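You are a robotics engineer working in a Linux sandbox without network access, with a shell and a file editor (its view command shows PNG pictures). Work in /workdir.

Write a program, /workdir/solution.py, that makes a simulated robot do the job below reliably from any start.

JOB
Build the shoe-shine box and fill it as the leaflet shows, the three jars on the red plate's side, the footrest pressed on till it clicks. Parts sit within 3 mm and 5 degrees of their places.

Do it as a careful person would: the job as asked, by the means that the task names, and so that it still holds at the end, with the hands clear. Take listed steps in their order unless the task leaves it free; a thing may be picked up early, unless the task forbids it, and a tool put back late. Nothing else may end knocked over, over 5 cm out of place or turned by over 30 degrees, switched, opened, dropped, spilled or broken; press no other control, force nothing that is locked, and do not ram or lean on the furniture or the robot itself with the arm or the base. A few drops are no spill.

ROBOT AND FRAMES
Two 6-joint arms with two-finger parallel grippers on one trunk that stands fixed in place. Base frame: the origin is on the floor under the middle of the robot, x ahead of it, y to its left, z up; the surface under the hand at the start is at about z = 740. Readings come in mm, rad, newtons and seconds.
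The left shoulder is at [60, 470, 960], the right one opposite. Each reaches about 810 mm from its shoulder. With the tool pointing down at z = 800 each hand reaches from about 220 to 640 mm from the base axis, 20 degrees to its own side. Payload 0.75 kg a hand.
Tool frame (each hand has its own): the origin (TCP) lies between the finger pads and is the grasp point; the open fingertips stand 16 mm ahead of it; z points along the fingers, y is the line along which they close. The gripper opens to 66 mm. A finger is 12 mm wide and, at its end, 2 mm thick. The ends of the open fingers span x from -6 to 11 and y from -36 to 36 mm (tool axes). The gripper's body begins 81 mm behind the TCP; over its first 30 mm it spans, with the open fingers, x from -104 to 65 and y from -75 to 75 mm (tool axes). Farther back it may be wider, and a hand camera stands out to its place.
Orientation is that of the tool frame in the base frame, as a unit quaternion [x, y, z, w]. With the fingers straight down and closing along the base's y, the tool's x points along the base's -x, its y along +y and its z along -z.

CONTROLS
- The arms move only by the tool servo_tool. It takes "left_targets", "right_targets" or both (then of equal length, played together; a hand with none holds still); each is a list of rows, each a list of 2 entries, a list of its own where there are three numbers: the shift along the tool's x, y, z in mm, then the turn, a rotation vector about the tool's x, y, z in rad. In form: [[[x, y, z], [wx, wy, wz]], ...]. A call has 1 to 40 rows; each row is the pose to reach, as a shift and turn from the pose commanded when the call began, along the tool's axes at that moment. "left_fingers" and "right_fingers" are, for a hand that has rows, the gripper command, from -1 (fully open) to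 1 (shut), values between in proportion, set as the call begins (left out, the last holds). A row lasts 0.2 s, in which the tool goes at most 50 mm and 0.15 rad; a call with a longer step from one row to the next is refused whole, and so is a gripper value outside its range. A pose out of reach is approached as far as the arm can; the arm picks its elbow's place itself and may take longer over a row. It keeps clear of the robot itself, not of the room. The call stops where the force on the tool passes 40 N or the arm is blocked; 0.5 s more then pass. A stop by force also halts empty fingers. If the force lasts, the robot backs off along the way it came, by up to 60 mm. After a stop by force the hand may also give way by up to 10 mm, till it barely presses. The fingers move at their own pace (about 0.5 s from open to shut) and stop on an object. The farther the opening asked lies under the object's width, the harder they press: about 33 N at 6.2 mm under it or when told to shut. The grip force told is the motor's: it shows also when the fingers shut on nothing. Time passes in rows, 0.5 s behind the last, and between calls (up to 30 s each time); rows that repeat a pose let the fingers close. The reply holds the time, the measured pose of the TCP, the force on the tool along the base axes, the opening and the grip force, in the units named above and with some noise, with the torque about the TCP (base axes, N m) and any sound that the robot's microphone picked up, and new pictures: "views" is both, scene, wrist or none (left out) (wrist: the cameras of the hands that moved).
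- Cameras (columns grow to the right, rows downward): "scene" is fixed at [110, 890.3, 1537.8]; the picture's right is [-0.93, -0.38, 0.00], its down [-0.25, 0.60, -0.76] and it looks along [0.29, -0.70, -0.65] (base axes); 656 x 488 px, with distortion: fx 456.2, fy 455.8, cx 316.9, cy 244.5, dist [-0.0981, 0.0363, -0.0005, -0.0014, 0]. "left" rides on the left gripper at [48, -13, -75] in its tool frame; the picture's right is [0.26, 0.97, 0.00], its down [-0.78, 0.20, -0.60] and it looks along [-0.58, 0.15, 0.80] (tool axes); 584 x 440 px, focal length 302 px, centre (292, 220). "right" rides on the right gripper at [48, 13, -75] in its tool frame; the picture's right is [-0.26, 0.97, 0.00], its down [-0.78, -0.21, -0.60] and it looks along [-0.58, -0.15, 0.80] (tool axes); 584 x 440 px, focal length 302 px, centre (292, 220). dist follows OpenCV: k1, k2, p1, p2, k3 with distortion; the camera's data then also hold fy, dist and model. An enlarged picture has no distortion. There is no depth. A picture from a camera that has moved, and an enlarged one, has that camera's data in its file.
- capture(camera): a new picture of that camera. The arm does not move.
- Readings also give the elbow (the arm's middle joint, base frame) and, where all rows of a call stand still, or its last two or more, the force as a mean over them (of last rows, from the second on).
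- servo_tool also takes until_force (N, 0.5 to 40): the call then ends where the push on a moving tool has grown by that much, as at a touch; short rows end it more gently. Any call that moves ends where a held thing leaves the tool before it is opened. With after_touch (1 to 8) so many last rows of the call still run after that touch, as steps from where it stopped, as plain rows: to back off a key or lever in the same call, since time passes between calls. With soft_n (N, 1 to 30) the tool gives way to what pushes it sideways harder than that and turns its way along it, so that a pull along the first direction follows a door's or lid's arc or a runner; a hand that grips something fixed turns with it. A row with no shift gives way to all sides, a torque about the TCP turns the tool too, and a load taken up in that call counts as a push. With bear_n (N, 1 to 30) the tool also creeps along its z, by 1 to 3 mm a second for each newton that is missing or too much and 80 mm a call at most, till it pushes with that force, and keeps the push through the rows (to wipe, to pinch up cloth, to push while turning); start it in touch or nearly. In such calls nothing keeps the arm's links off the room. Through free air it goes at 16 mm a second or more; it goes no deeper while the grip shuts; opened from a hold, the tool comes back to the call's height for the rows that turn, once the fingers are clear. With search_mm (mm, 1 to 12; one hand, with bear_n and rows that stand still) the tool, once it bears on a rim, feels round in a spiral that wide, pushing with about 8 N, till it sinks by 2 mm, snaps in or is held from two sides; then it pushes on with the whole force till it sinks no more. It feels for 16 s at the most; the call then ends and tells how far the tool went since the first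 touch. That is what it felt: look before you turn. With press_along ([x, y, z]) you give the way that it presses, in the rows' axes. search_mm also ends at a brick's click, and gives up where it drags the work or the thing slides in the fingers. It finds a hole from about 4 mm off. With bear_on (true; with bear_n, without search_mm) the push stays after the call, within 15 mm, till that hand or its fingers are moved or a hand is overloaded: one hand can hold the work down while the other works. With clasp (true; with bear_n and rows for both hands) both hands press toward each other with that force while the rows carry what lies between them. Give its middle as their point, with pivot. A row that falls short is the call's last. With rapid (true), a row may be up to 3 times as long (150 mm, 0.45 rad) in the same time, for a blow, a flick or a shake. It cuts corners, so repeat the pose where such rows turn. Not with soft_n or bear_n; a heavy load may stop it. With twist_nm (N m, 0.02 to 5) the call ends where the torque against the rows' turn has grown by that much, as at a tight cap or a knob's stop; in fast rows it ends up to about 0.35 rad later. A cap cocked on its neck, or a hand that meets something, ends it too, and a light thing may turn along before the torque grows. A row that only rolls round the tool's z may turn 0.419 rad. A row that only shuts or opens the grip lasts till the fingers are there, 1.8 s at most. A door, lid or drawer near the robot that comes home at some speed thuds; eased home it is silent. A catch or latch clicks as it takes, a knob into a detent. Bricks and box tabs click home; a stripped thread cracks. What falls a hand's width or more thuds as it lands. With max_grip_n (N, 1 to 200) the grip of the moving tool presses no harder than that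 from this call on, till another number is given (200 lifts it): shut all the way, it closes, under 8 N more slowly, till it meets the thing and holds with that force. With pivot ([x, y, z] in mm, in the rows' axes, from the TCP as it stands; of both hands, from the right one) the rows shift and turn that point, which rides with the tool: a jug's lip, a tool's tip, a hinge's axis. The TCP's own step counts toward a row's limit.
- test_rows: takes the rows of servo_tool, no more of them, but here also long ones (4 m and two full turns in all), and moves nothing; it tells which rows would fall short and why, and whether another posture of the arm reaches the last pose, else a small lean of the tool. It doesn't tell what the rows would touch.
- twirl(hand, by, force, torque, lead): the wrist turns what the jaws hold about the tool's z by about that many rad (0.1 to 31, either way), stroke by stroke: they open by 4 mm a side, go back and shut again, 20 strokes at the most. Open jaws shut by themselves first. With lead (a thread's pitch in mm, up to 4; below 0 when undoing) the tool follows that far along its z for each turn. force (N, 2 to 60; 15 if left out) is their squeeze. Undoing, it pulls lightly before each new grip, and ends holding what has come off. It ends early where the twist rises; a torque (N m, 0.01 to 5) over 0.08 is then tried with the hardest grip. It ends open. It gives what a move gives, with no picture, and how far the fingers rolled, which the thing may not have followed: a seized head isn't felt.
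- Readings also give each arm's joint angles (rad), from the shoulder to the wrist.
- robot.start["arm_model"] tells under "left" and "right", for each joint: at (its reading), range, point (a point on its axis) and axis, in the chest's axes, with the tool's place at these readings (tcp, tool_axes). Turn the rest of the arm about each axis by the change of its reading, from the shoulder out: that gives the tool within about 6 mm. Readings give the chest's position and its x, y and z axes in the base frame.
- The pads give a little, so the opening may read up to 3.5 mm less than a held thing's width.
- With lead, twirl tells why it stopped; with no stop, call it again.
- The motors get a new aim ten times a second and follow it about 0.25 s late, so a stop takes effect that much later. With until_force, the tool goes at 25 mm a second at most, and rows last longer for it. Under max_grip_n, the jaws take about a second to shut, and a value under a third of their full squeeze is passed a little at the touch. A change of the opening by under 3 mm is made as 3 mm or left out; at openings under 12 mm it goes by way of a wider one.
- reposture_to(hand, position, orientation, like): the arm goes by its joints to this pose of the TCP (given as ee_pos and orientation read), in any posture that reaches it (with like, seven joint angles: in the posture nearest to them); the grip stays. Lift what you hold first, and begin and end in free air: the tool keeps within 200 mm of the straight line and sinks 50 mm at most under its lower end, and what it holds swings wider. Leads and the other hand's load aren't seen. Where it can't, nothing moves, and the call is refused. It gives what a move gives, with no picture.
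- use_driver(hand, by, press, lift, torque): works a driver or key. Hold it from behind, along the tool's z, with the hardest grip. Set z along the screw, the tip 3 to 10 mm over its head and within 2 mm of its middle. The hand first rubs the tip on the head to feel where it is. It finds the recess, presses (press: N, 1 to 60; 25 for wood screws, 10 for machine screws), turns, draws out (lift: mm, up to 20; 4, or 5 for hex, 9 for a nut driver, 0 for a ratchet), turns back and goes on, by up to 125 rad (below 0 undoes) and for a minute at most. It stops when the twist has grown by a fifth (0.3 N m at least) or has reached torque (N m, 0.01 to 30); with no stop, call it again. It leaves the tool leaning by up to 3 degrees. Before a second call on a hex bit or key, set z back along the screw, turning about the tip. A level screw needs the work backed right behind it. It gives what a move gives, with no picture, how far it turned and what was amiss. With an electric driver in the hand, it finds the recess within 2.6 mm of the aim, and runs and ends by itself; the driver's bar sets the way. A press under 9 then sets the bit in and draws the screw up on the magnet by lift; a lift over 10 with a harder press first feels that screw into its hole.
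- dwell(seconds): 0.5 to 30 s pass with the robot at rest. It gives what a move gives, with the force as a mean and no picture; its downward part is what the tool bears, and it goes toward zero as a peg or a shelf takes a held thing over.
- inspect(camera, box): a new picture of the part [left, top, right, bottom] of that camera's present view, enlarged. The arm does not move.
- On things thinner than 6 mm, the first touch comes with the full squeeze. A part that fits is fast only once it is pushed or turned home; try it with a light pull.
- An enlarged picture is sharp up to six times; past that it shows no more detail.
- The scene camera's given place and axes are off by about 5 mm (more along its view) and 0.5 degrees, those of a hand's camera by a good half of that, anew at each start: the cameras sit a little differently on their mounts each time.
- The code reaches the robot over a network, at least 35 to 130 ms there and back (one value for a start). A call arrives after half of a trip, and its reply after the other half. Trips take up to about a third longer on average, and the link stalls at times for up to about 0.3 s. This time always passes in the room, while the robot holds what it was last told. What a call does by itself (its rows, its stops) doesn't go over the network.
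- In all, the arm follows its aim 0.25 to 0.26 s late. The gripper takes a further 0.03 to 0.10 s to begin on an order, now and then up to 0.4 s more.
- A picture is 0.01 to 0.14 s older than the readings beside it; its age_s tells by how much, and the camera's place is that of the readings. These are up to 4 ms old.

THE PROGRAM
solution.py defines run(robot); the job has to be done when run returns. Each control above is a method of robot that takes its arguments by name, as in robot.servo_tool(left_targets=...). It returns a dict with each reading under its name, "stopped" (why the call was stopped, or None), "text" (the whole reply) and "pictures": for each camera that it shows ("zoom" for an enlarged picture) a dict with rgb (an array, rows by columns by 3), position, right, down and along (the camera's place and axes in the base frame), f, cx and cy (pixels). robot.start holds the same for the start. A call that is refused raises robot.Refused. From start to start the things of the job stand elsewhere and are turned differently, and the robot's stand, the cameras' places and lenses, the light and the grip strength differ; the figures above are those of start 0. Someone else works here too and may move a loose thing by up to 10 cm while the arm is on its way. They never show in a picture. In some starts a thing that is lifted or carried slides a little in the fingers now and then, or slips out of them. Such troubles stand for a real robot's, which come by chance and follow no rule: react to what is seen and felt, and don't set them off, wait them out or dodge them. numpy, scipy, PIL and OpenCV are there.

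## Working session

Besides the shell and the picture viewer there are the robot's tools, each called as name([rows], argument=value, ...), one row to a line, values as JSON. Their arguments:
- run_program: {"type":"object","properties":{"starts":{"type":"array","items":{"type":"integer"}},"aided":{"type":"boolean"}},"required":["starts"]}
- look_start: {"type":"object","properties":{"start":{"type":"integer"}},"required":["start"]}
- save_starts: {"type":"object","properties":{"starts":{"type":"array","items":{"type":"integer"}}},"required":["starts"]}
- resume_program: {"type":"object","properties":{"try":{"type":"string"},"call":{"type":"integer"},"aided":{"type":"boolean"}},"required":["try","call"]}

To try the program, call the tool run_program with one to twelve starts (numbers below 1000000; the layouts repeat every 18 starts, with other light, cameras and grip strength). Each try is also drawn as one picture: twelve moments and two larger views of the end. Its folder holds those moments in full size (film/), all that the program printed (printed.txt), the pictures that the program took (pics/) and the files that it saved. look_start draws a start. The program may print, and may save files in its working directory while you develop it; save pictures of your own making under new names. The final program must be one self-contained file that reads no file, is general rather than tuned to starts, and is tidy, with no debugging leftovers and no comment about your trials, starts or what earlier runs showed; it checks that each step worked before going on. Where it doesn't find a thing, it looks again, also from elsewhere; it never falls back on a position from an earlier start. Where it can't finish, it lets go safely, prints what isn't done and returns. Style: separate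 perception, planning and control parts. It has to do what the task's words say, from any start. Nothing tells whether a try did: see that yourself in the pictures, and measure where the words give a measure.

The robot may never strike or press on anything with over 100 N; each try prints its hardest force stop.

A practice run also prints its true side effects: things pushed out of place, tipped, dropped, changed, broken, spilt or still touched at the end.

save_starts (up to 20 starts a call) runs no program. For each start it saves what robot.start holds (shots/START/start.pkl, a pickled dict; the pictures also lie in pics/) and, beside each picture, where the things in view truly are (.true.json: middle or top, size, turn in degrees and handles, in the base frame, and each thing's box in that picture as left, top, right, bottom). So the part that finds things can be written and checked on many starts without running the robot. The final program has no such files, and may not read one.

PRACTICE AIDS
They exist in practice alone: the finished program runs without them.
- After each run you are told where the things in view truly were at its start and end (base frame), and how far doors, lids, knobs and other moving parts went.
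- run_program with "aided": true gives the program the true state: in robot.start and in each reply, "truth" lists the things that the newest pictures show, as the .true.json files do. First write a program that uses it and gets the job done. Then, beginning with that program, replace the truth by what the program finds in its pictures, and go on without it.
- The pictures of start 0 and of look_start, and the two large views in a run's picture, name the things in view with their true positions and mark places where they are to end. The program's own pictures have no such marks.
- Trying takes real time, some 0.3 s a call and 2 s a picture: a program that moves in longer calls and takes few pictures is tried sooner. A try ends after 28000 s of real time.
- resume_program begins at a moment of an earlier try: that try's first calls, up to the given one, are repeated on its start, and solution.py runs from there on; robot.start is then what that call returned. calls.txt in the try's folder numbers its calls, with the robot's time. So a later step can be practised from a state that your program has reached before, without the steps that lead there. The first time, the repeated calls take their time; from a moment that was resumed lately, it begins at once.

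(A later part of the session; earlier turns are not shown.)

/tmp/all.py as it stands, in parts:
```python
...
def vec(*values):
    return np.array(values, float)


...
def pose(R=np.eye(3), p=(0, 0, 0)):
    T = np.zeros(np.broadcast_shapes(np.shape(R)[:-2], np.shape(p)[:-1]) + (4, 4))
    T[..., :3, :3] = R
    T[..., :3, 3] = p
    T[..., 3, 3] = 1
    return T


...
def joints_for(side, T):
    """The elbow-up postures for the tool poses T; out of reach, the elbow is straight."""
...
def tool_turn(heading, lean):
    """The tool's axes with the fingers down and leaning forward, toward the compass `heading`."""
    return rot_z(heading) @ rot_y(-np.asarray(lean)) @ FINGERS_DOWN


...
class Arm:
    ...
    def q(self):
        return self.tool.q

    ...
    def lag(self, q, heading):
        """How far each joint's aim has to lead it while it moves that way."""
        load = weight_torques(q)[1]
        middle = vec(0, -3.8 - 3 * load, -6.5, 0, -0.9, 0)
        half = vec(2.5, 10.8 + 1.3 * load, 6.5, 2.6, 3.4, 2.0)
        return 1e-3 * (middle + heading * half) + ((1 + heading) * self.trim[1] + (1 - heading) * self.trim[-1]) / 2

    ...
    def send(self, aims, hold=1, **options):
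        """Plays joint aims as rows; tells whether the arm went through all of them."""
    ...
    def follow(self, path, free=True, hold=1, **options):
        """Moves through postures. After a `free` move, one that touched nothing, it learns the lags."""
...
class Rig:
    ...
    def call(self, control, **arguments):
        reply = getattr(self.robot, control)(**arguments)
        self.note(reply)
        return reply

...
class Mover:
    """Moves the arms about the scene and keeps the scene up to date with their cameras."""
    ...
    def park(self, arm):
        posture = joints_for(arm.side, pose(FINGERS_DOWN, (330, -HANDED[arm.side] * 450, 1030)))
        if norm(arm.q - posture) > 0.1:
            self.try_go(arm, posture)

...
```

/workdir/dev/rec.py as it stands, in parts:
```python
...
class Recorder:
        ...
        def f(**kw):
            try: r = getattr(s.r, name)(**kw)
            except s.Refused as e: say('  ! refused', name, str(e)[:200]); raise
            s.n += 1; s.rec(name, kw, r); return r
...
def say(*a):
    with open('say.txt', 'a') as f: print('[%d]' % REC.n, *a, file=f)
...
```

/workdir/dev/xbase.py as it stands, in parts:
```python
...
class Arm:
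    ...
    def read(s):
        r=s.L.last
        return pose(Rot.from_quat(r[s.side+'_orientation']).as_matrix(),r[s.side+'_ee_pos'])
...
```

```bash
cd /workdir && cat src/l_fitting.py src/m_job.py dev/rec.py dev/x5.py dev/x6.py dev/mock.py; cat dev/build.sh dev/dry.sh dev/dryall.sh
```

```text
# ======================================================================================
# Control: fitting a part
# ======================================================================================

class Fitting:
    """Lowers a held part into its mates, one end ahead; where it catches, it lifts and tries anew."""

    DIP = 3.5

    def __init__(self, mover, box, arm, goal):
        self.mover, self.box, self.arm, self.goal = mover, box, arm, goal
        self.body, self.other = arm.held, mover.rig.other(arm)
        self.mates = list(dict.fromkeys(mate.body for mate in box.mates(goal)))
        self.involved = [box.scene.floor, *self.mates, self.body]
        self.dip = self.DIP if goal.kind in BOARDS else 0.0
        self.lead = -1 if inverse(self.body.T)[0, 3] > 0 else 1
        self.dither, self.watched = np.zeros(3), False

    def heights(self):
        return self.box.misfit(self.goal, self.body)[:, 2]

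    def tool_at(self, level):
        """The tool's pose that holds the part's middle so high over its seat."""
        depth = self.goal.rise - level
        dip = self.lead * self.dip * ramp(depth, 22, 8)
        x, y, skew = self.dither
        x -= 0.4 * dip * (self.heights().min() > self.goal.rise - 1.5)
        part = upright(x, y, level, skew / max(self.goal.span, 20)) @ pose(rot_y(dip / self.goal.span))
        return self.box.seat(self.goal) @ part @ inverse(self.body.T)

    def focus(self, end):
        return apply(self.box.seat(self.goal), self.goal.mouths[end] + vec((0, 0, -12), (0, 0, 15)))

    def watch(self):
        """Brings the other hand's camera to where it sees the two mouths."""
        last = self.tool_at(0)
        aside = [Body(b.kind, T @ b.T) for T in (last, last @ shift(z=-BACK_OFF)) for b in self.arm.bodies[:3]]
        self.watched = self.mover.watch(self.other, self.involved, np.r_[self.focus(0), self.focus(1)], aside)

    def look(self, closely=False):
        self.mover.belief.loosen(self.body, leeway(0.3, 0.1, 0.3, 0.2, 1.0, 0.2, at=inverse(self.body.T)))
        for mate in self.mates:
            self.mover.belief.loosen(mate, leeway(0.3, 0.3, 0.1, 0.3, 0.3, 0.3))
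        self.mover.look(self.arm, self.involved)
        if self.watched:
            self.mover.look(self.other, self.involved)
            for end in (0, 1) if closely else ():
                self.mover.look(self.other, self.involved, self.focus(end))

    def approach(self):
        for mate in self.mates:
            self.mover.belief.add(mate, spread(0.7, 0.7, 0.2, 0.7, 0.7, 0.7))
        self.mover.go(self.arm, self.tool_at(self.goal.rise + self.dip + 12))
        self.mover.check_hold(self.arm)
        self.mover.look(self.arm, self.involved[:-1])
        self.arm.glide(self.tool_at(self.goal.rise + self.dip + 4), step=4)
        if self.mates:
            self.watch()
            self.look(closely=True)

    def lower(self):
        """Works the part down to its seat; tells whether it got there."""
        caught, rng = 0, np.random.default_rng(0)
        while caught < 16:
            before = self.heights()
            entering = before.max() > self.goal.rise - 5
            target = max(before.mean() - (6.5 if entering else 10), -3.5)
            self.arm.glide(self.tool_at(target), step=2, free=False)
            if self.mates and (entering or target < 0):
                self.look()
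            heights = self.heights()
            say(self.goal.kind.name, 'target %.1f' % target, self.box.misfit(self.goal, self.body).ravel(), self.arm.force, 'hand', (untwist(self.body.T)/spread(1,1,1,1,1,1)).round(1))
            if heights.max() < 1.2:
                return True
            if before.max() - heights.max() > 2:
                continue
            caught += 1
            if heights.min() < self.goal.rise - 1.5:
                self.lead = 1 if heights[1] < heights[0] else -1
            self.dither = rng.normal(size=3) * min(0.12 * caught, 0.9)
            self.arm.glide(self.tool_at(heights.max() + 3 - self.dip * (heights.min() < self.goal.rise - 1.5) * entering), step=3, free=False)
            if caught % 3 == 0:
                if not self.watched:
                    self.watch()
                self.look(closely=True)
        return False


# ======================================================================================
# The job
# ======================================================================================

class Builder(Mover):
    def __init__(self, robot):
        super().__init__(robot)
        self.box, self.transfer = Box(self.scene), None

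    def choose(self, goals):
        """The cheapest start on one of some goals: its transfer, arm and grasp."""
        kinds = dict.fromkeys(goal.kind for goal in goals)
        for kind in kinds:
            transfers = [Transfer(self.planner, body, goal) for goal in goals if goal.kind is kind
                         for body in self.box.loose(kind)]
            options = [(*transfer.pickup(True), transfer) for transfer in transfers]
            for goal in goals:
                if min((option[0] for option in options), default=0) > REGRASP_COST:
                    options += [(*transfer.pickup(False), transfer) for transfer in transfers if transfer.goal is goal]
                if any(option[0] < np.inf for option in options):
                    return min(options, key=lambda option: option[0])[1:]
        raise Setback(f"there is no way to take the {goals[0].kind.name}")

    def place(self, arm, goal, turn):
        body = arm.held
        if goal.kind.round:
            self.set_down(arm, goal.T @ turn, goal.rise)
        else:
            self.belief.turn(body, inverse(turn))
            fitting = Fitting(self, self.box, arm, goal)
            fitting.approach()
            if not fitting.lower():
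                raise Setback(f"the {body.kind.name} does not go in")
        self.let_go(arm, self.scene.floor)
        goal.body = body
        self.look(arm, [self.scene.floor, body])

    def advance(self, goals):
        """Makes one move toward filling one of some goals."""
        arm = next((arm for arm in self.arms if arm.held is not None), None)
        if arm is None:
            arm, grasp, self.transfer = self.choose(goals)
            say('pick', self.transfer.body.kind.name, arm.side, untwist(grasp.T))
            return self.pick(arm, self.transfer.body, grasp)
        body, goal = arm.held, self.transfer.goal
        move, detail = Transfer(self.planner, body, goal).next_move(arm)
        say(move)
        if move == "place":
            self.place(arm, goal, detail)
        elif move == "stage":
            self.set_down(arm, inverse(self.scene.floor.world()) @ detail, STAGE_RISE)
            self.let_go(arm, None)
        elif move == "hand over":
            self.hand_over(arm, *detail)
        else:
            raise Setback(f"there is no way on with the {body.kind.name}")

    def make_room(self):
        """Draws the floor nearer if some of the box would be out of reach."""
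        offset, in_the_way = floor_move(self.arms, self.scene, self.box.goals)
        say('floor move', offset, len(in_the_way))
        if offset.any():
            for body in in_the_way:
                self.move_aside(body, offset)
            self.drag_floor(offset)

    def recover(self, setback):
        if isinstance(setback, Lost):
            body = setback.body
            place = body.world()[:3, 3]
            for arm in self.arms:
                if arm.held is body:
                    arm.held = None
            self.scene.forget(body)
            pictures = self.search(place)
            say('searched', self.scene.missing(NEEDED), [(b.kind.name, untwist(b.world())) for b in self.scene.things[-1:]])
            dump((self, pictures), 'search%d.pkl' % REC.n)
        for arm in self.arms:
            if arm.held is not None:
                arm.glide(shift(z=60) @ arm.tool.T, free=False)

    def persist(self, action, done, tries):
        """Repeats an action, and gets over its setbacks, until something is done."""
        for _ in range(tries):
            try:
                action()
            except Setback as setback:
                say('SETBACK', setback)
                self.recover(setback)
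            if done():
                return
        raise Setback("too many tries")


# ---- dev only: records calls and pictures, checkpoints
import json, time, pickle, os, sys, traceback
np.set_printoptions(suppress=True, linewidth=200, precision=2)
REC = None
class Recorder:
    def __init__(s, robot, first=0):
        global REC; REC = s
        s.r = robot; s.n = first; s.f = open('log.jsonl', 'w'); s.start = robot.start; s.Refused = robot.Refused; s.t = robot.start.get('t', 0)
        s.rec('start', {}, robot.start)
    def rec(s, name, kw, r):
        d = {k: v for k, v in r.items() if k not in ('pictures', 'arm_model')}; s.t = r.get('t', s.t)
        if name != 'start':
          for c, p in r.get('pictures', {}).items():
            cv2.imwrite(f'p{s.n:04d}_{c}.png', p['rgb'][:, :, ::-1], [cv2.IMWRITE_PNG_COMPRESSION, 1])
        d['pics'] = {c: {k: v for k, v in p.items() if k != 'rgb'} for c, p in r.get('pictures', {}).items()}
        s.f.write(json.dumps(dict(n=s.n, call=name, kw=kw, r=d), default=lambda o: o.tolist()) + '\n'); s.f.flush()
        if r.get('stopped') or any('out of reach' in k or 'sound' in k or 'heard' in k for k in r):
            say('  !', name, r.get('stopped'), {k: str(v)[:90] for k, v in r.items() if 'out of reach' in k or 'sound' in k or 'heard' in k})
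    def __getattr__(s, name):
        if name.startswith('__'): raise AttributeError(name)
        def f(**kw):
            try: r = getattr(s.r, name)(**kw)
            except s.Refused as e: say('  ! refused', name, str(e)[:200]); raise
            s.n += 1; s.rec(name, kw, r); return r
        return f
def say(*a):
    with open('say.txt', 'a') as f: print('[%d]' % REC.n, *a, file=f)
def _named():
    d = {id(v): k for k, v in globals().items() if isinstance(v, (type, Kind, Shape))}
    for k, v in list(globals().items()):
        if isinstance(v, Kind): d[id(v.shape)] = k + '.shape'
    for g in (-1, 1): d[id(FINGER[g])] = 'FINGER[%d]' % g; d[id(FINGER[g].shape)] = 'FINGER[%d].shape' % g
    d[id(REC)] = 'REC'
    return d
def dump(obj, name):
    d = _named()
    class P(pickle.Pickler):
        def persistent_id(s, o): return d.get(id(o))
    with open(name, 'wb') as f: P(f).dump(obj)
def undump(name):
    class U(pickle.Unpickler):
        def persistent_load(s, k): return eval(k, globals())
    return U(open(name, 'rb')).load()
def checkpoint(obj, what=''):
    dump(obj, 'ck%04d.pkl' % REC.n); say('CHECKPOINT', what, 't=%.0f' % REC.t)
_see = Scene.see
def _logged_see(self, body, picture, least=0.45, slack=None):
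    T0 = body.world().copy(); sd = np.sqrt(np.diag(self.belief.doubt(body, picture.camera))); got = []
    _M = Match.__init__
    def spy(m, *a, **k): _M(m, *a, **k); got.append(m)
    Match.__init__ = spy
    try: m = _see(self, body, picture, least, slack)
    finally: Match.__init__ = _M
    g = m or max(got, key=lambda g: g.support); d = untwist(inverse(T0) @ g.T)
    if g.count:
        with open('see.txt', 'a') as f: print('[%d]' % REC.n, body.kind.name, 'NO' if not m else 'OK' if m is got[0] else 'MOVED', '/'.join('%.2f' % g.support for g in got), 'n %d s %.1f' % (g.count, g.strain), d[:3].round(1), (d[3:] / RAD).round(1), 'sd', sd[:3].round(1), (sd[3:] / RAD).round(1), file=f)
        with open('edges.pkl', 'ab') as f: pickle.dump((REC.n, body.kind.name, m is not None, np.vstack([np.c_[e.pixels, e.along] for e in g.edges]).astype(np.float32), g.fits.astype(np.float32)), f)
    return m
Scene.see = _logged_see

def resume(robot,ck):
    Recorder(robot,int(ck[-8:-4])); M=undump('/workdir/runs/'+ck)
    for a in M.arms: a.__dict__.setdefault('hold_gap',0)
    return M
def loop(M,last,room=False):
  try:
    if room: M.make_room(); checkpoint(M,'room')
    for step in M.box.steps[:last]:
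        while todo:=[g for g in step if g.body is None]:
            M.persist(lambda: M.advance(todo),lambda: any(g.body for g in todo),12)
            g=M.transfer.goal; checkpoint(M,g.kind.name+str((untwist(inverse(g.T)@g.body.T)/spread(1,1,1,1,1,1)).round(1))+' cpu %.0f'%time.process_time())
    print('through')
  except Exception as e:
    checkpoint(M,'FAIL '+repr(e)); print(''.join(traceback.format_exc().splitlines(True)[-7:]))

def run(robot):
    if isinstance(robot,globals().get('Mock',int)): M=resume(robot,'scenes/%s_ck0000.pkl'%sys.argv[1])
    else:
        M=Builder(Recorder(robot)); M.survey(); say('missing',{k.name:n for k,n in M.scene.missing(KIT).items()})
    M.find_plate(); checkpoint(M,'surveyed'); loop(M,int(os.environ.get('LAST',8)),True)


# ---- dev only: a kinematic stand-in for the robot; seeing always succeeds
class Mock:
    class Refused(Exception): pass
    def __init__(s): s.start = {'t': 0}; s.t = 0; s.M = None
    def bind(s, M):
        s.M = M; s.q = {a.side: a.q.copy() for a in M.arms}; s.gap = {a.side: a.gap for a in M.arms}
        s.C = {a.side: None if a.command is None else a.command.copy() for a in M.arms}
    def reply(s):
        r = dict(t=s.t, stopped=None, pictures={}, text='')
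        for k in SIDES:
            T = tool_pose(k, s.q[k]); r.update({k + '_ee_pos': T[:3, 3], k + '_orientation': Rotation.from_matrix(T[:3, :3]).as_quat(), k + '_joint angles': np.insert(s.q[k], 2, 0), k + '_finger_gap': s.gap[k], k + '_ft_force': [0, 0, 0]})
        return r
    def reposture_to(s, hand, position, orientation, like): s.C[hand] = pose(Rotation.from_quat(orientation).as_matrix(), position); return s.reply()
    def servo_tool(s, **kw):
        for a in s.M.arms:
            rows = kw.get(a.side + '_targets')
            if not rows: continue
            assert len(rows) <= 40; s.t += .5 + .2 * len(rows); last = np.eye(4)
            for r in rows:
                T = twist(np.ravel(r)); d = untwist(inverse(last) @ T); last = T
                assert norm(d[:3]) <= 50 and norm(d[3:]) <= .15, d
                aim = joints_for(a.side, s.C[a.side] @ T); s.q[a.side] = np.clip(s.q[a.side], aim - a.lag(aim, np.ones(6)), aim - a.lag(aim, -np.ones(6)))
                h = a.held
                if h is not None:
                    F = s.M.scene.floor.world(); W = a.tool.true_pose(s.q[a.side]) @ h.T; L = inverse(F) @ W; low = apply(W, np.vstack(h.shape.corners))[:, 2].min()
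                    low -= F[2, 3] - (0 if (np.abs(L[:2, 3]) < (145, 98)).all() else 20)
                    if getattr(s.M, 'transfer', None):
                        L = inverse(s.M.transfer.goal.T) @ L
                        if norm(L[:2, 3]) < 8 and not h.kind.round: low = L[2, 3]
                    if low < 0: s.q[a.side] = a.tool.readings_for(shift(z=-low) @ a.tool.true_pose(s.q[a.side]))
            s.C[a.side] = s.C[a.side] @ last
            f = kw.get(a.side + '_fingers')
            if f is not None:
                line = apply(a.tool.T, [(x, y, z) for y in np.arange(-33, 33.1, .5) for z in (0, 7, 14) for x in (-4, 3, 9)]); w = 0
                for b in s.M.scene.things:
                    ins = b.shape.distance(apply(inverse(b.world()), line)).reshape(-1, 9).min(1) < 0
                    if ins.any(): w = max(w, np.ptp(np.flatnonzero(ins)) * .5 - 1)
                s.gap[a.side] = max((1 - f) * 33, min(w, s.gap[a.side]))
        return s.reply()
    def dwell(s, **kw): return s.reply()
    def capture(s, camera, box=None):
        p = dict(rgb=np.full((440, 584, 3), 128, np.uint8), f=FOCAL, cx=292, cy=220); return dict(pictures={camera: p, 'zoom': p})
    inspect = capture
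class _Seen: support, count, strain = .8, 100, 1.
Scene.check_turn = lambda *a: True
def _mock_see(self, body, picture, least=.45, slack=None):
    e = Edges(picture, body, body.world(), self.things)
    if len(e) < 10: return None
    self.belief.update(body, picture.camera, inverse(picture.camera.world()) @ body.world(), e.promise()); return _Seen
Scene.see = _mock_see
def _plate(self):
    if (self.scene.floor.world()[0, 1] < 0) != (sys.argv[1:] == ['12']): self.belief.turn(self.scene.floor, pose(rot_z(np.pi)))
Mover.find_plate = _plate
def _norecover(self, e): raise RuntimeError(str(e))
Builder.recover = _norecover
_undump = undump
def undump(name):
    o = _undump(name); MOCK.bind(o[0] if isinstance(o, tuple) else o); return o
cv2.imwrite = lambda *a: None
if __name__ == '__main__':
    MOCK = Mock(); os.makedirs('/tmp/mock%d' % os.getpid()); os.chdir('/tmp/mock%d' % os.getpid()); run(MOCK); print(open('say.txt').read()); os.system('rm -rf /tmp/mock_%s; mv /tmp/mock%d /tmp/mock_%s' % (''.join(sys.argv[1:]), os.getpid(), ''.join(sys.argv[1:])))
#!/bin/bash
# build.sh [dev files...]: solution.py = src/*.py + the dev files
cd /workdir; cat src/*.py "$@" > solution.py; python3 -m py_compile solution.py
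#!/bin/bash
# dry.sh [args]: runs solution.py against the kinematic mock
cd /workdir; cat solution.py dev/mock.py > /tmp/dry$$.py; OMP_NUM_THREADS=1 OPENBLAS_NUM_THREADS=1 python3 /tmp/dry$$.py "$@"; mv /tmp/dry$$.py /tmp/dry.py
#!/bin/bash
cd /workdir; echo "$@" | tr ' ' '\n' | xargs -P2 -I{} sh -c 'dev/dry.sh {} > /tmp/out_{} 2>&1'; for l in "$@"; do python3 dev/sum.py /tmp/mock_$l/say.txt; done
```

```bash
cd /workdir && grep -n "panel" runs/020_start23/say.txt | head -34 | cut -c1-190; cat dev/off.py | head -40; cat dev/show.py
```

```text
48:[244] pick long panel left [-92.     0.    33.     0.     3.01   0.  ]
50:[263] pick long panel left [ 0.    0.   33.    0.    3.14  0.  ]
52:[286] long panel target 47.0 [ 1.62 -0.79 42.27  1.49 -0.7  49.88] [ 0.7 -2.   2.4] hand [  0.5  -0.2  33.4   0.1 179.9   0.8]
53:[289] long panel target 39.6 [-0.12 -0.37 35.53 -0.25 -0.67 43.41] [ 1.2 -2.2  3.1] hand [  0.5  -0.1  33.4   0.  179.9   0.6]
54:[292] long panel target 33.0 [ 0.04 -1.7  30.95  0.01 -0.76 34.68] [-5.5  6.7  1. ] hand [  0.5  -0.1  33.3   0.  179.9   0.6]
55:[293] long panel target 22.8 [ 1.08 -0.98 22.14  1.08  0.05 22.82] [-7.8  8.1  1.5] hand [  0.5  -0.1  33.3   0.  179.9   0.6]
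56:[294] long panel target 12.5 [ 0.24 -1.96 12.    0.23 -1.22 12.61] [ 2.3 -1.4  2.6] hand [  0.5  -0.1  33.3   0.  179.9   0.6]
57:[295] long panel target 2.3 [ 1.13 -1.52  1.55  1.13 -0.96  1.91] [-8.3  5.9  3. ] hand [  0.5  -0.1  33.3   0.  179.9   0.6]
58:[298] long panel target -3.5 [ 0.7  -1.76  0.94  0.7  -0.62  0.53] [-0.6  0.9 16.1] hand [   0.6   -0.2   33.2   -0.1 -180.    -0.5]
59:[302] CHECKPOINT long panel[0.  0.6 1.1 0.1 0.1 0.2] cpu 98 t=490
60:[302] pick long panel left [-106.      0.     33.      0.      3.01    0.  ]
62:[320] pick long panel left [ 0.    0.   33.   -3.11 -0.    0.41]
64:[342] long panel target 46.6 [-1.83 -1.74 53.45 -1.93 -1.46 46.97] [-5.7  3.   3.9] hand [   8.9   -0.    31.5 -178.2    0.1   23.8]
65:[345] long panel target 43.7 [-1.84 -2.37 47.31 -1.84 -1.32 46.76] [-9.8  4.   2.3] hand [  9.7   0.   31.3 178.   -0.2 -26.6]
66:[348] long panel target 40.5 [-1.81 -2.5  47.2  -1.82 -2.11 46.46] [ 9.2 -3.8 13.8] hand [ 10.4   0.1  30.9 177.4   0.  -29.6]
67:[352] long panel target 42.8 [ 0.01  1.8  41.7  -0.07 -0.78 47.01] [-1.9  1.5  4.3] hand [  11.2    0.1   30.4 -176.8   -0.5   33.7]
68:[355] long panel target 37.9 [-0.53  1.28 39.18 -0.6   2.36 33.43] [12.1 -7.  -2.8] hand [ 11.1   0.1  30.5 176.8   0.5 -33.9]
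69:[356] long panel target 26.3 [-0.79  0.29 27.64 -0.8   1.28 27.07] [-14.9   7.3   2.9] hand [ 11.1   0.1  30.5 176.8   0.5 -33.9]
70:[357] long panel target 17.4 [-0.95  1.16 18.6  -0.95  1.28 18.79] [-11.3   4.2   3.6] hand [ 11.1   0.1  30.5 176.8   0.5 -33.9]
71:[358] long panel target 8.7 [-0.    1.82  7.52 -0.    2.08  7.49] [ 1.7 -2.   3.2] hand [ 11.1   0.1  30.5 176.8   0.5 -33.9]
72:[361] long panel target -2.5 [-0.34  1.91  0.72 -0.34  2.69  0.35] [-16.9   8.3   8.2] hand [  11.    -0.    30.6 -176.5    0.4   33.7]
73:[365] CHECKPOINT long panel[ 0.2 -2.1  0.7 -1.9  0.1 -0.1] cpu 108 t=574
74:[365] pick short panel left [18.    0.   33.    0.    3.14  0.  ]
76:[387] short panel target 47.0 [ 0.25  2.09 48.7   0.18  1.67 53.  ] [-0.3 -1.9  5.9] hand [  18.9   -0.    32.4   -0.1 -179.    -0.1]
77:[390] short panel target 44.3 [-0.57  1.98 48.58 -0.58  1.72 47.92] [-5.1  1.3  5.4] hand [  19.9   -0.1   31.5   -0.  -176.3   -0.2]
78:[393] short panel target 41.8 [-0.35  4.1  48.5  -0.47  3.43 42.93] [-7.7  2.5  3.2] hand [  21.4    0.8   30.1   -0.3 -171.6    1.3]
79:[397] short panel target 41.0 [ 0.3   0.58 48.5  -0.18  2.5  37.37] [-4.3  0.2  5.2] hand [  22.     0.1   29.5   -0.2 -169.9    0.5]
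80:[400] short panel target 36.4 [-0.59  0.75 48.85 -1.61  2.8  32.45] [-10.2   3.2   5. ] hand [  23.1   -0.1   28.1   -0.9 -166.1    0.4]
81:[404] short panel target 40.8 [-1.94 -0.31 47.49 -2.3   4.19 38.81] [ 0.3 -1.9  6.7] hand [  23.3    0.5   27.7   -1.1 -165.6    1.6]
82:[407] short panel target 36.7 [-1.95  0.26 47.56 -2.64  1.99 34.03] [-8.8  3.4  4.4] hand [  23.9    0.    26.9   -1.8 -163.2    1.9]
83:[415] short panel target 38.8 [-1.02  3.94 45.72 -1.34  1.21 36.91] [-3.2  1.2  6.2] hand [  23.8    0.2   27.    -0.7 -162.7    1.5]
84:[418] short panel target 34.8 [ 0.89  3.81 45.7   0.24  1.11 32.76] [-10.4   2.7   4.6] hand [  24.6    0.1   25.8    0.1 -160.     0.2]
85:[422] short panel target 39.0 [-2.72  1.02 47.77 -3.25  1.94 35.95] [-10.5   3.2   4.8] hand [  25.     0.1   25.2    0.  -158.6    0.1]
86:[426] short panel target 40.1 [-2.83  2.23 47.11 -3.21 -1.96 38.01] [ 0.5 -1.4  6.1] hand [  25.     0.    25.     0.  -158.2    0. ]
# offline helpers on top of the real code
import glob,json,pickle,sys,time
exec(compile(''.join(open(f).read() for f in sorted(glob.glob('/workdir/src/*.py'))),'/tmp/all.py','exec'))
open('/tmp/all.py','w').write(''.join(open(f).read() for f in sorted(glob.glob('/workdir/src/*.py'))))
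np.set_printoptions(suppress=True,linewidth=200,precision=2)
def load(run,start=None):
    d=glob.glob(f'/workdir/runs/{run:03d}_*'+('' if start is None else f't{start}'))[0]; out={}; last=None
    for l in open(d+'/log.jsonl'):
        e=json.loads(l); e['dir']=d
        if 'left_ee_pos' in e['r']: last=e['r']
        e['state']=last; out[e['n']]=e
    return out
def data(e):
    cam=list(e['r']['pics'])[0]; p=dict(e['r']['pics'][cam]); p['rgb']=cv2.imread(f"{e['dir']}/p{e['n']:04d}_{cam}.png")[:,:,::-1]; return p
def draw(pic,bodies,blockers,k=1,text='',gain=1.3):
    im=(255*(pic.smooth.clip(0,255)/255.)**(1/gain)).astype(np.uint8)[:,:,::-1].copy()
    if k!=1: im=cv2.resize(im,None,fx=k,fy=k,interpolation=cv2.INTER_CUBIC)
    for b in bodies:
        E=Edges(pic,b,b.world(),blockers)
        if not len(E): continue
        o,c=E.nearest(2)
        for u,t,a,w in zip(E.pixels,E.along,o,c):
            p,q=[tuple((((u+s*1.2*t+.5)*k-.5)*16).round().astype(int)) for s in(-1,1)]
            cv2.line(im,p,q,(0,255,255) if abs(a)<1 and w>.3 else (255,0,255),1,cv2.LINE_8,4)
    cv2.putText(im,text,(3,14),0,0.5,(255,255,255)); return im
def sheet(ims,cols=3,name='a'):
    h=max(i.shape[0] for i in ims); w=max(i.shape[1] for i in ims); W=np.zeros((h*((len(ims)+cols-1)//cols),w*cols,3),np.uint8)
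    for k,i in enumerate(ims): W[h*(k//cols):h*(k//cols)+i.shape[0],w*(k%cols):w*(k%cols)+i.shape[1]]=i
    cv2.imwrite(f'/workdir/dev/v/{name}.png',W)
def truth(start):
    seen={}
    for c in ['scene','left','right']:
        for t in json.load(open(f'/workdir/shots/{start%18}/pics/000_{c}.true.json'))['things']: seen[(t['name'],tuple(t['centre']))]=t
    return list(seen.values())
class Fake:
    Refused=Exception
    def __init__(s,r): s.start=r
exec(open('/workdir/dev/rec.py').read().split('def checkpoint')[0])
# show.py RUN START scale cols n...   (pictures with the fitted edges) -> dev/v/a.png
import sys,glob,pickle,cv2,numpy as np
run,start,k,cols=int(sys.argv[1]),sys.argv[2],float(sys.argv[3]),int(sys.argv[4]); d=glob.glob(f'/workdir/runs/{run:03d}_*t{start}*')[0]; E=[]
try:
    f=open(d+'/edges.pkl','rb')
    while 1: E.append(pickle.load(f))
except (EOFError,FileNotFoundError): pass
ims=[]
for a in sys.argv[5:]:
    n=int(a.rstrip('r')); f=glob.glob(f'{d}/p{n:04d}_*.png')[0]; im=cv2.imread(f); s=k*584/im.shape[1]
    im=(255*(cv2.resize(im,None,fx=s,fy=s,interpolation=cv2.INTER_AREA if s<1 else cv2.INTER_CUBIC)/255.)**.65).astype(np.uint8)
    for m,name,ok,e,fit in E:
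        if m==n and not a.endswith('r'):
            for (u,v,tx,ty),w in zip(e,fit):
                p,q=[tuple((((np.array([u,v])+g*1.2/s*np.array([tx,ty])+.5)*s-.5)*16).round().astype(int)) for g in(-1,1)]
                cv2.line(im,p,q,((0,255,255) if ok else (255,255,0)) if w>.3 else (255,0,255),1,cv2.LINE_8,4)
    cv2.putText(im,f.split('/')[-1][1:-4],(3,14),0,.5,(255,255,255)); ims.append(im)
h=max(i.shape[0] for i in ims); w=max(i.shape[1] for i in ims); W=np.zeros((h*((len(ims)+cols-1)//cols),w*cols,3),np.uint8)
for j,i in enumerate(ims): W[h*(j//cols):h*(j//cols)+i.shape[0],w*(j%cols):w*(j%cols)+i.shape[1]]=i
cv2.imwrite('/workdir/dev/v/a.png',W)
```

```bash
cd /workdir && cat > dev/x7.py <<'EOF'

def run(robot):
    M=Mover(Recorder(robot)); a=M.arms[1]; M.park(M.arms[0]); rng=np.random.default_rng(1)
    q0=joints_for('right',pose(tool_turn(0.6,0.1),(470,-20,930)))
    a.follow([q0-vec(0,.1,0,0,0,0),q0]); f=lambda v:np.array2string(1e3*v,precision=1,floatmode='fixed',sign=' ')
    say('q0',q0,'head',a.heading); say('lag',f(a.aim-a.q))
    for s in (.5,1,2,4,8,16): a.rig.call('dwell',seconds=s); say('dwell',s,f(a.aim-a.q))
    for sg in (1,-1):
        a.send([a.aim+sg*.05]); say('move',sg,f(a.aim-a.q))
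        for s in (2,8): a.rig.call('dwell',seconds=s); say('dwell',s,f(a.aim-a.q))
    a.send([a.q+a.lag(a.q,0*a.heading)]); b=a.q.copy(); A=a.aim.copy(); L=vec(1,0,0,1,1,1)
    for k in list(range(1,13))+list(range(11,-10,-1)):
        a.send([A+L*k*1e-3]); say('stair',k,f(a.q-b))
    a.send([a.q+a.lag(a.q,0*a.heading)]); b=a.q.copy(); A=a.aim.copy()
    for k in range(10,60,4):
        a.send([A+vec(0,1,0,0,0,0)*k*1e-3]); say('down',k,f(a.q-b))
EOF
dev/build.sh dev/rec.py dev/x7.py
```

```text
(no output)
```

run_program(starts=[23])

```text
start 23: the program ran to its end; ended at 115 s after 64 calls; force stops 0; side effects: none; picture: runs/021_start23/film.png
truly, at the start (base frame, mm): box floor middle [476.0, 136.0, 750.0], turned -87.0 degrees; long green panel middle [486.0, 530.0, 769.0], turned 0.0 degrees; short green panel middle [487.0, 450.0, 769.0], turned 0.0 degrees; slotted divider middle [487.0, 370.0, 769.0], turned 0.0 degrees; brown rail middle [308.0, 358.0, 746.0], turned -19.0 degrees; long green panel middle [486.0, 490.0, 769.0], turned 0.0 degrees; short green panel middle [487.0, 410.0, 769.0], turned 0.0 degrees; slotted divider middle [487.0, 330.0, 769.0], turned 0.0 degrees; brown rail middle [321.0, 97.0, 746.0], turned 9.0 degrees; handle board middle [486.0, 570.0, 813.0], turned 0.0 degrees; corner post middle [571.0, -307.0, 775.0], turned 169.0 degrees; corner post middle [451.0, -234.0, 775.0], turned -87.0 degrees; corner post middle [455.0, -66.0, 775.0], turned -47.0 degrees; corner post middle [590.0, -379.0, 775.0], turned -58.0 degrees; black cream jar middle [771.0, -304.0, 771.0], turned -119.0 degrees; brown cream jar middle [639.0, -145.0, 771.0], turned 168.0 degrees
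truly, at the end (base frame, mm): box floor middle [476.0, 136.0, 750.0], turned -87.0 degrees; long green panel middle [486.0, 530.0, 769.0], turned 0.0 degrees; short green panel middle [487.0, 450.0, 769.0], turned 0.0 degrees; slotted divider middle [487.0, 370.0, 769.0], turned 0.0 degrees; brown rail middle [308.0, 358.0, 746.0], turned -19.0 degrees; long green panel middle [486.0, 490.0, 769.0], turned 0.0 degrees; short green panel middle [487.0, 410.0, 769.0], turned 0.0 degrees; slotted divider middle [487.0, 330.0, 769.0], turned 0.0 degrees; brown rail middle [321.0, 97.0, 746.0], turned 9.0 degrees; handle board middle [486.0, 570.0, 813.0], turned 0.0 degrees; corner post middle [571.0, -307.0, 775.0], turned 169.0 degrees; corner post middle [451.0, -234.0, 775.0], turned -87.0 degrees; corner post middle [455.0, -66.0, 775.0], turned -47.0 degrees; corner post middle [590.0, -379.0, 775.0], turned -58.0 degrees; black cream jar middle [771.0, -304.0, 771.0], turned -119.0 degrees; brown cream jar middle [639.0, -145.0, 771.0], turned 168.0 degrees
```

```bash
cd /workdir && cat $(ls -d runs/*_start23 | tail -1)/say.txt | cut -d' ' -f2-
```

```text
q0 [ 0.84  1.09  0.2  -0.02  1.75  0.23] head [ 1.  1. -1. -1.  1. -1.]
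lag [  4.7  15.8 -63.5   1.3  26.9   1.9]
dwell 0.5 [  4.6  14.7 -61.2   1.4  26.7   1.9]
dwell 1 [  4.4  12.7 -56.6   1.4  23.9   1.9]
dwell 2 [  4.2  10.9 -52.4   1.3  21.9   1.8]
dwell 4 [  3.6  10.1 -50.9   1.2  21.8   2.0]
dwell 8 [  2.8   7.1 -47.3   1.5  19.9   1.9]
dwell 16 [  2.0   3.9 -47.4   1.4  19.9   2.1]
move 1 [  2.0  36.8 -86.4   2.4  45.3   4.1]
dwell 2 [  1.7  36.8 -90.3   2.2  45.4   4.1]
dwell 8 [  0.3  34.4 -93.8   2.4  43.8   4.3]
move -1 [  -3.5   18.5 -140.3    1.3   66.6   -1.9]
dwell 2 [  -2.4   23.5 -154.3   -0.4   75.6   -2.0]
dwell 8 [  -1.2   28.2 -157.1   -0.8   76.3   -1.9]
stair 1 [ 0.1 -0.7  1.2  0.0  0.0  0.0]
stair 2 [ 0.1 -1.2  0.9  0.0  0.0  0.0]
stair 3 [ 1.1 -0.7 -0.4 -0.3  1.2  1.9]
stair 4 [ 1.7 -2.6 -7.5  1.1  7.9  2.0]
stair 5 [  2.1  -2.6 -11.4   1.1  10.0   3.1]
stair 6 [  3.5  -2.2 -13.2   1.2  10.1   5.0]
stair 7 [  5.5  -2.8 -13.1   1.4  10.6   7.0]
stair 8 [  7.5  -2.6 -14.6   1.3  11.8   8.8]
stair 9 [  7.9  -2.7 -13.3   9.8  13.3   9.0]
stair 10 [  8.0  -2.9 -13.3   9.8  13.4   9.0]
stair 11 [  8.8  -4.3 -45.8  10.0  31.8   9.1]
stair 12 [  9.6   3.2 -61.8   9.9  38.5  10.0]
stair 11 [  9.8   4.4 -36.8   9.9  26.0  10.1]
stair 10 [  9.9   6.3 -70.2  10.0  43.5  10.0]
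stair 9 [  9.6   9.1 -69.0   9.8  41.9  10.0]
stair 8 [  9.4  11.9 -82.9   9.8  50.5  10.0]
stair 7 [  9.8  14.3 -28.4   8.1  22.2  10.1]
stair 6 [  8.8  12.8 -37.6   7.9  27.2   8.8]
stair 5 [  8.3  13.2 -44.0   6.9  24.8   7.0]
stair 4 [  6.6  12.6 -42.4   7.0  24.7   5.0]
stair 3 [  4.9  13.0 -41.2   6.8  22.6   3.0]
stair 2 [  3.1  12.0 -40.8   6.9  22.6   1.9]
stair 1 [  3.2  12.5 -56.6   1.2  29.5   2.1]
stair 0 [  3.2  13.3 -86.2   1.3  43.5   2.0]
stair -1 [  1.9  13.7 -69.2   1.1  36.1  -0.1]
stair -2 [  0.1  14.8 -88.0   1.3  43.4  -2.2]
stair -3 [ -2.0  16.8 -51.0  -0.1  25.3  -4.1]
stair -4 [ -1.7  16.1 -81.2  -5.7  34.6  -4.0]
stair -5 [ -1.7  16.7 -48.9  -5.7  17.5  -3.9]
stair -6 [ -2.5  16.3 -46.1  -5.8  15.6  -4.0]
stair -7 [ -5.2  14.8 -44.1  -5.8  15.3  -5.2]
stair -8 [ -5.9  16.1 -62.4  -7.1  24.2  -7.1]
stair -9 [ -5.8  14.9 -52.9  -9.3  18.4  -7.1]
down 10 [ -0.1  -2.3 -19.3   1.7  10.5  -0.1]
down 14 [-0.2 -0.9 -8.2  1.5  1.4 -0.0]
down 18 [ -0.1   0.9  31.7   1.7 -20.6   0.1]
down 22 [  0.0   1.0  43.6   1.6 -29.9  -0.1]
down 26 [  0.0  22.0 -50.5   1.8  26.1  -0.1]
down 30 [ -0.1  23.2 -27.6   1.6  10.5  -0.0]
down 34 [ -0.3  25.0  19.2   1.7 -15.7   0.1]
down 38 [  0.2  24.6  13.9   1.9 -13.9   0.2]
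down 42 [ -0.0  30.2 -33.8   1.7  15.2  -0.0]
down 46 [-0.1 33.0 -1.7  1.6 -5.5  0.1]
down 50 [  0.0  31.7 -17.9   1.7   5.4   0.0]
down 54 [ 0.4 31.9 -1.9  1.7 -3.7  0.1]
down 58 [  0.6  33.4  21.3   0.1 -17.8   0.2]
```

```bash
cd /workdir && python3 - <<'EOF'
s=open('dev/x7.py').read()
s=s.replace("pose(tool_turn(0.6,0.1),(470,-20,930))","pose(tool_turn(0.8,0.25),(460,-50,880))")
s=s.replace("for k in list(range(1,13))+list(range(11,-10,-1)):","for k in list(range(2,17,2))+list(range(14,-10,-2)):")
open('dev/x7.py','w').write(s)
EOF
dev/build.sh dev/rec.py dev/x7.py
```

```text
(no output)
```

run_program(starts=[23])

```text
start 23: the program ran to its end; ended at 102 s after 51 calls; force stops 0; side effects: none; picture: runs/022_start23/film.png
truly, at the start (base frame, mm): box floor middle [476.0, 136.0, 750.0], turned -87.0 degrees; long green panel middle [486.0, 530.0, 769.0], turned 0.0 degrees; short green panel middle [487.0, 450.0, 769.0], turned 0.0 degrees; slotted divider middle [487.0, 370.0, 769.0], turned 0.0 degrees; brown rail middle [308.0, 358.0, 746.0], turned -19.0 degrees; long green panel middle [486.0, 490.0, 769.0], turned 0.0 degrees; short green panel middle [487.0, 410.0, 769.0], turned 0.0 degrees; slotted divider middle [487.0, 330.0, 769.0], turned 0.0 degrees; brown rail middle [321.0, 97.0, 746.0], turned 9.0 degrees; handle board middle [486.0, 570.0, 813.0], turned 0.0 degrees; corner post middle [571.0, -307.0, 775.0], turned 169.0 degrees; corner post middle [451.0, -234.0, 775.0], turned -87.0 degrees; corner post middle [455.0, -66.0, 775.0], turned -47.0 degrees; corner post middle [590.0, -379.0, 775.0], turned -58.0 degrees; black cream jar middle [771.0, -304.0, 771.0], turned -119.0 degrees; brown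 cream jar middle [639.0, -145.0, 771.0], turned 168.0 degrees
truly, at the end (base frame, mm): box floor middle [476.0, 136.0, 750.0], turned -87.0 degrees; long green panel middle [486.0, 530.0, 769.0], turned 0.0 degrees; short green panel middle [487.0, 450.0, 769.0], turned 0.0 degrees; slotted divider middle [487.0, 370.0, 769.0], turned 0.0 degrees; brown rail middle [308.0, 358.0, 746.0], turned -19.0 degrees; long green panel middle [486.0, 490.0, 769.0], turned 0.0 degrees; short green panel middle [487.0, 410.0, 769.0], turned 0.0 degrees; slotted divider middle [487.0, 330.0, 769.0], turned 0.0 degrees; brown rail middle [321.0, 97.0, 746.0], turned 9.0 degrees; handle board middle [486.0, 570.0, 813.0], turned 0.0 degrees; corner post middle [571.0, -307.0, 775.0], turned 169.0 degrees; corner post middle [451.0, -234.0, 775.0], turned -87.0 degrees; corner post middle [455.0, -66.0, 775.0], turned -47.0 degrees; corner post middle [590.0, -379.0, 775.0], turned -58.0 degrees; black cream jar middle [771.0, -304.0, 771.0], turned -119.0 degrees; brown cream jar middle [639.0, -145.0, 771.0], turned 168.0 degrees
```

```bash
cd /workdir && cat $(ls -d runs/*_start23 | tail -1)/say.txt | cut -d' ' -f2-
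```

```text
q0 [ 0.81  0.71  1.12 -0.    1.07  0.01] head [ 1.  1. -1. -1. -1. -1.]
lag [  3.7  -4.5 -15.3   1.5  -0.2   2.6]
dwell 0.5 [  3.5  -4.5 -15.1   1.3   0.2   2.6]
dwell 1 [  3.3  -5.6 -13.8   1.5   0.1   2.9]
dwell 2 [  3.1  -6.2 -12.2   1.4  -0.0   2.9]
dwell 4 [ 2.9 -7.7 -9.8  1.4  0.2  2.9]
dwell 8 [  2.8 -10.3  -7.0   1.2   0.1   4.6]
dwell 16 [  1.9 -14.5  -5.2   1.4  -0.4   4.7]
move 1 [ 3.2 -0.8 -2.1  0.3 -1.2  8.8]
dwell 2 [ 3.0 -2.1 -3.4 -0.7 -2.8  8.9]
dwell 8 [ 2.3 -4.7 -7.0 -0.9 -3.1  8.8]
move -1 [ -2.7 -46.1 -22.3   3.3  -0.3  -2.1]
dwell 2 [ -2.3 -43.6 -20.7   2.9   2.7  -0.3]
dwell 8 [ -1.8 -38.6 -19.0   3.1   4.8  -0.4]
stair 2 [ 0.1 -0.6  1.1  0.0 -0.1  0.0]
stair 4 [ 2.3 -0.9  3.7  0.4 -1.5  2.1]
stair 6 [ 5.2 -1.3  4.8  0.2 -2.1  5.9]
stair 8 [ 7.6 -1.3  4.8  0.5  6.9  9.2]
stair 10 [ 8.9 -1.1  3.2  2.1  7.2  9.2]
stair 12 [ 9.7 -1.2  3.2 10.5  7.3 11.2]
stair 14 [10.9 -1.3  2.7 10.2  8.8 11.1]
stair 16 [14.5 -1.4  2.8 10.2  8.9 13.0]
stair 14 [14.6 -1.5  2.6 10.3  8.9 13.0]
stair 12 [14.0 -1.6  2.6 10.3  8.9 11.2]
stair 10 [12.3 -2.3  1.7 12.1 10.3  9.2]
stair 8 [11.1 -2.3  0.7  8.1  9.4  9.0]
stair 6 [ 7.6 -2.3  0.6  8.3  9.2  6.1]
stair 4 [ 7.1 -2.5 -0.1  5.3  8.7  6.2]
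stair 2 [ 5.8 -2.5 -1.3  3.3  9.3  6.2]
stair 0 [ 4.1 -2.4 -1.8  0.3  8.9  4.4]
stair -2 [ 1.9 -2.8 -2.0 -1.8  8.9  2.1]
stair -4 [-0.9 -2.1 -3.4 -3.4  7.1  0.1]
stair -6 [-4.2 -2.4 -3.4 -4.6  5.3 -2.9]
stair -8 [-5.1 -2.7 -3.7 -6.8  3.1 -2.9]
down 10 [ 0.0 -0.1 -0.0 -0.0  0.0 -0.0]
down 14 [-0.2  0.2 -0.7 -0.2  2.1 -0.3]
down 18 [-0.1  0.2 -0.8 -0.2  2.0 -0.3]
down 22 [-0.1  1.2 -1.4  4.8  1.8 -0.3]
down 26 [ 0.0  3.6 -0.8 -0.0  1.9  0.0]
down 30 [ 0.2 10.4 -0.9  1.9  1.9  0.0]
down 34 [ 0.3 12.1 -1.1  1.9  1.7  0.0]
down 38 [-0.2 16.9 -0.9  3.7  0.2 -0.1]
down 42 [ 0.1 18.5 -1.0  4.1  0.1 -0.1]
down 46 [ 0.1 24.2 -0.9  4.9 -3.0 -0.1]
down 50 [-0.3 27.8 -0.9  3.8 -3.0 -0.1]
down 54 [-0.1 39.8 -5.3  3.8  5.9 -0.0]
down 58 [-0.4 39.8  3.9  3.7 -7.0 -0.0]
```

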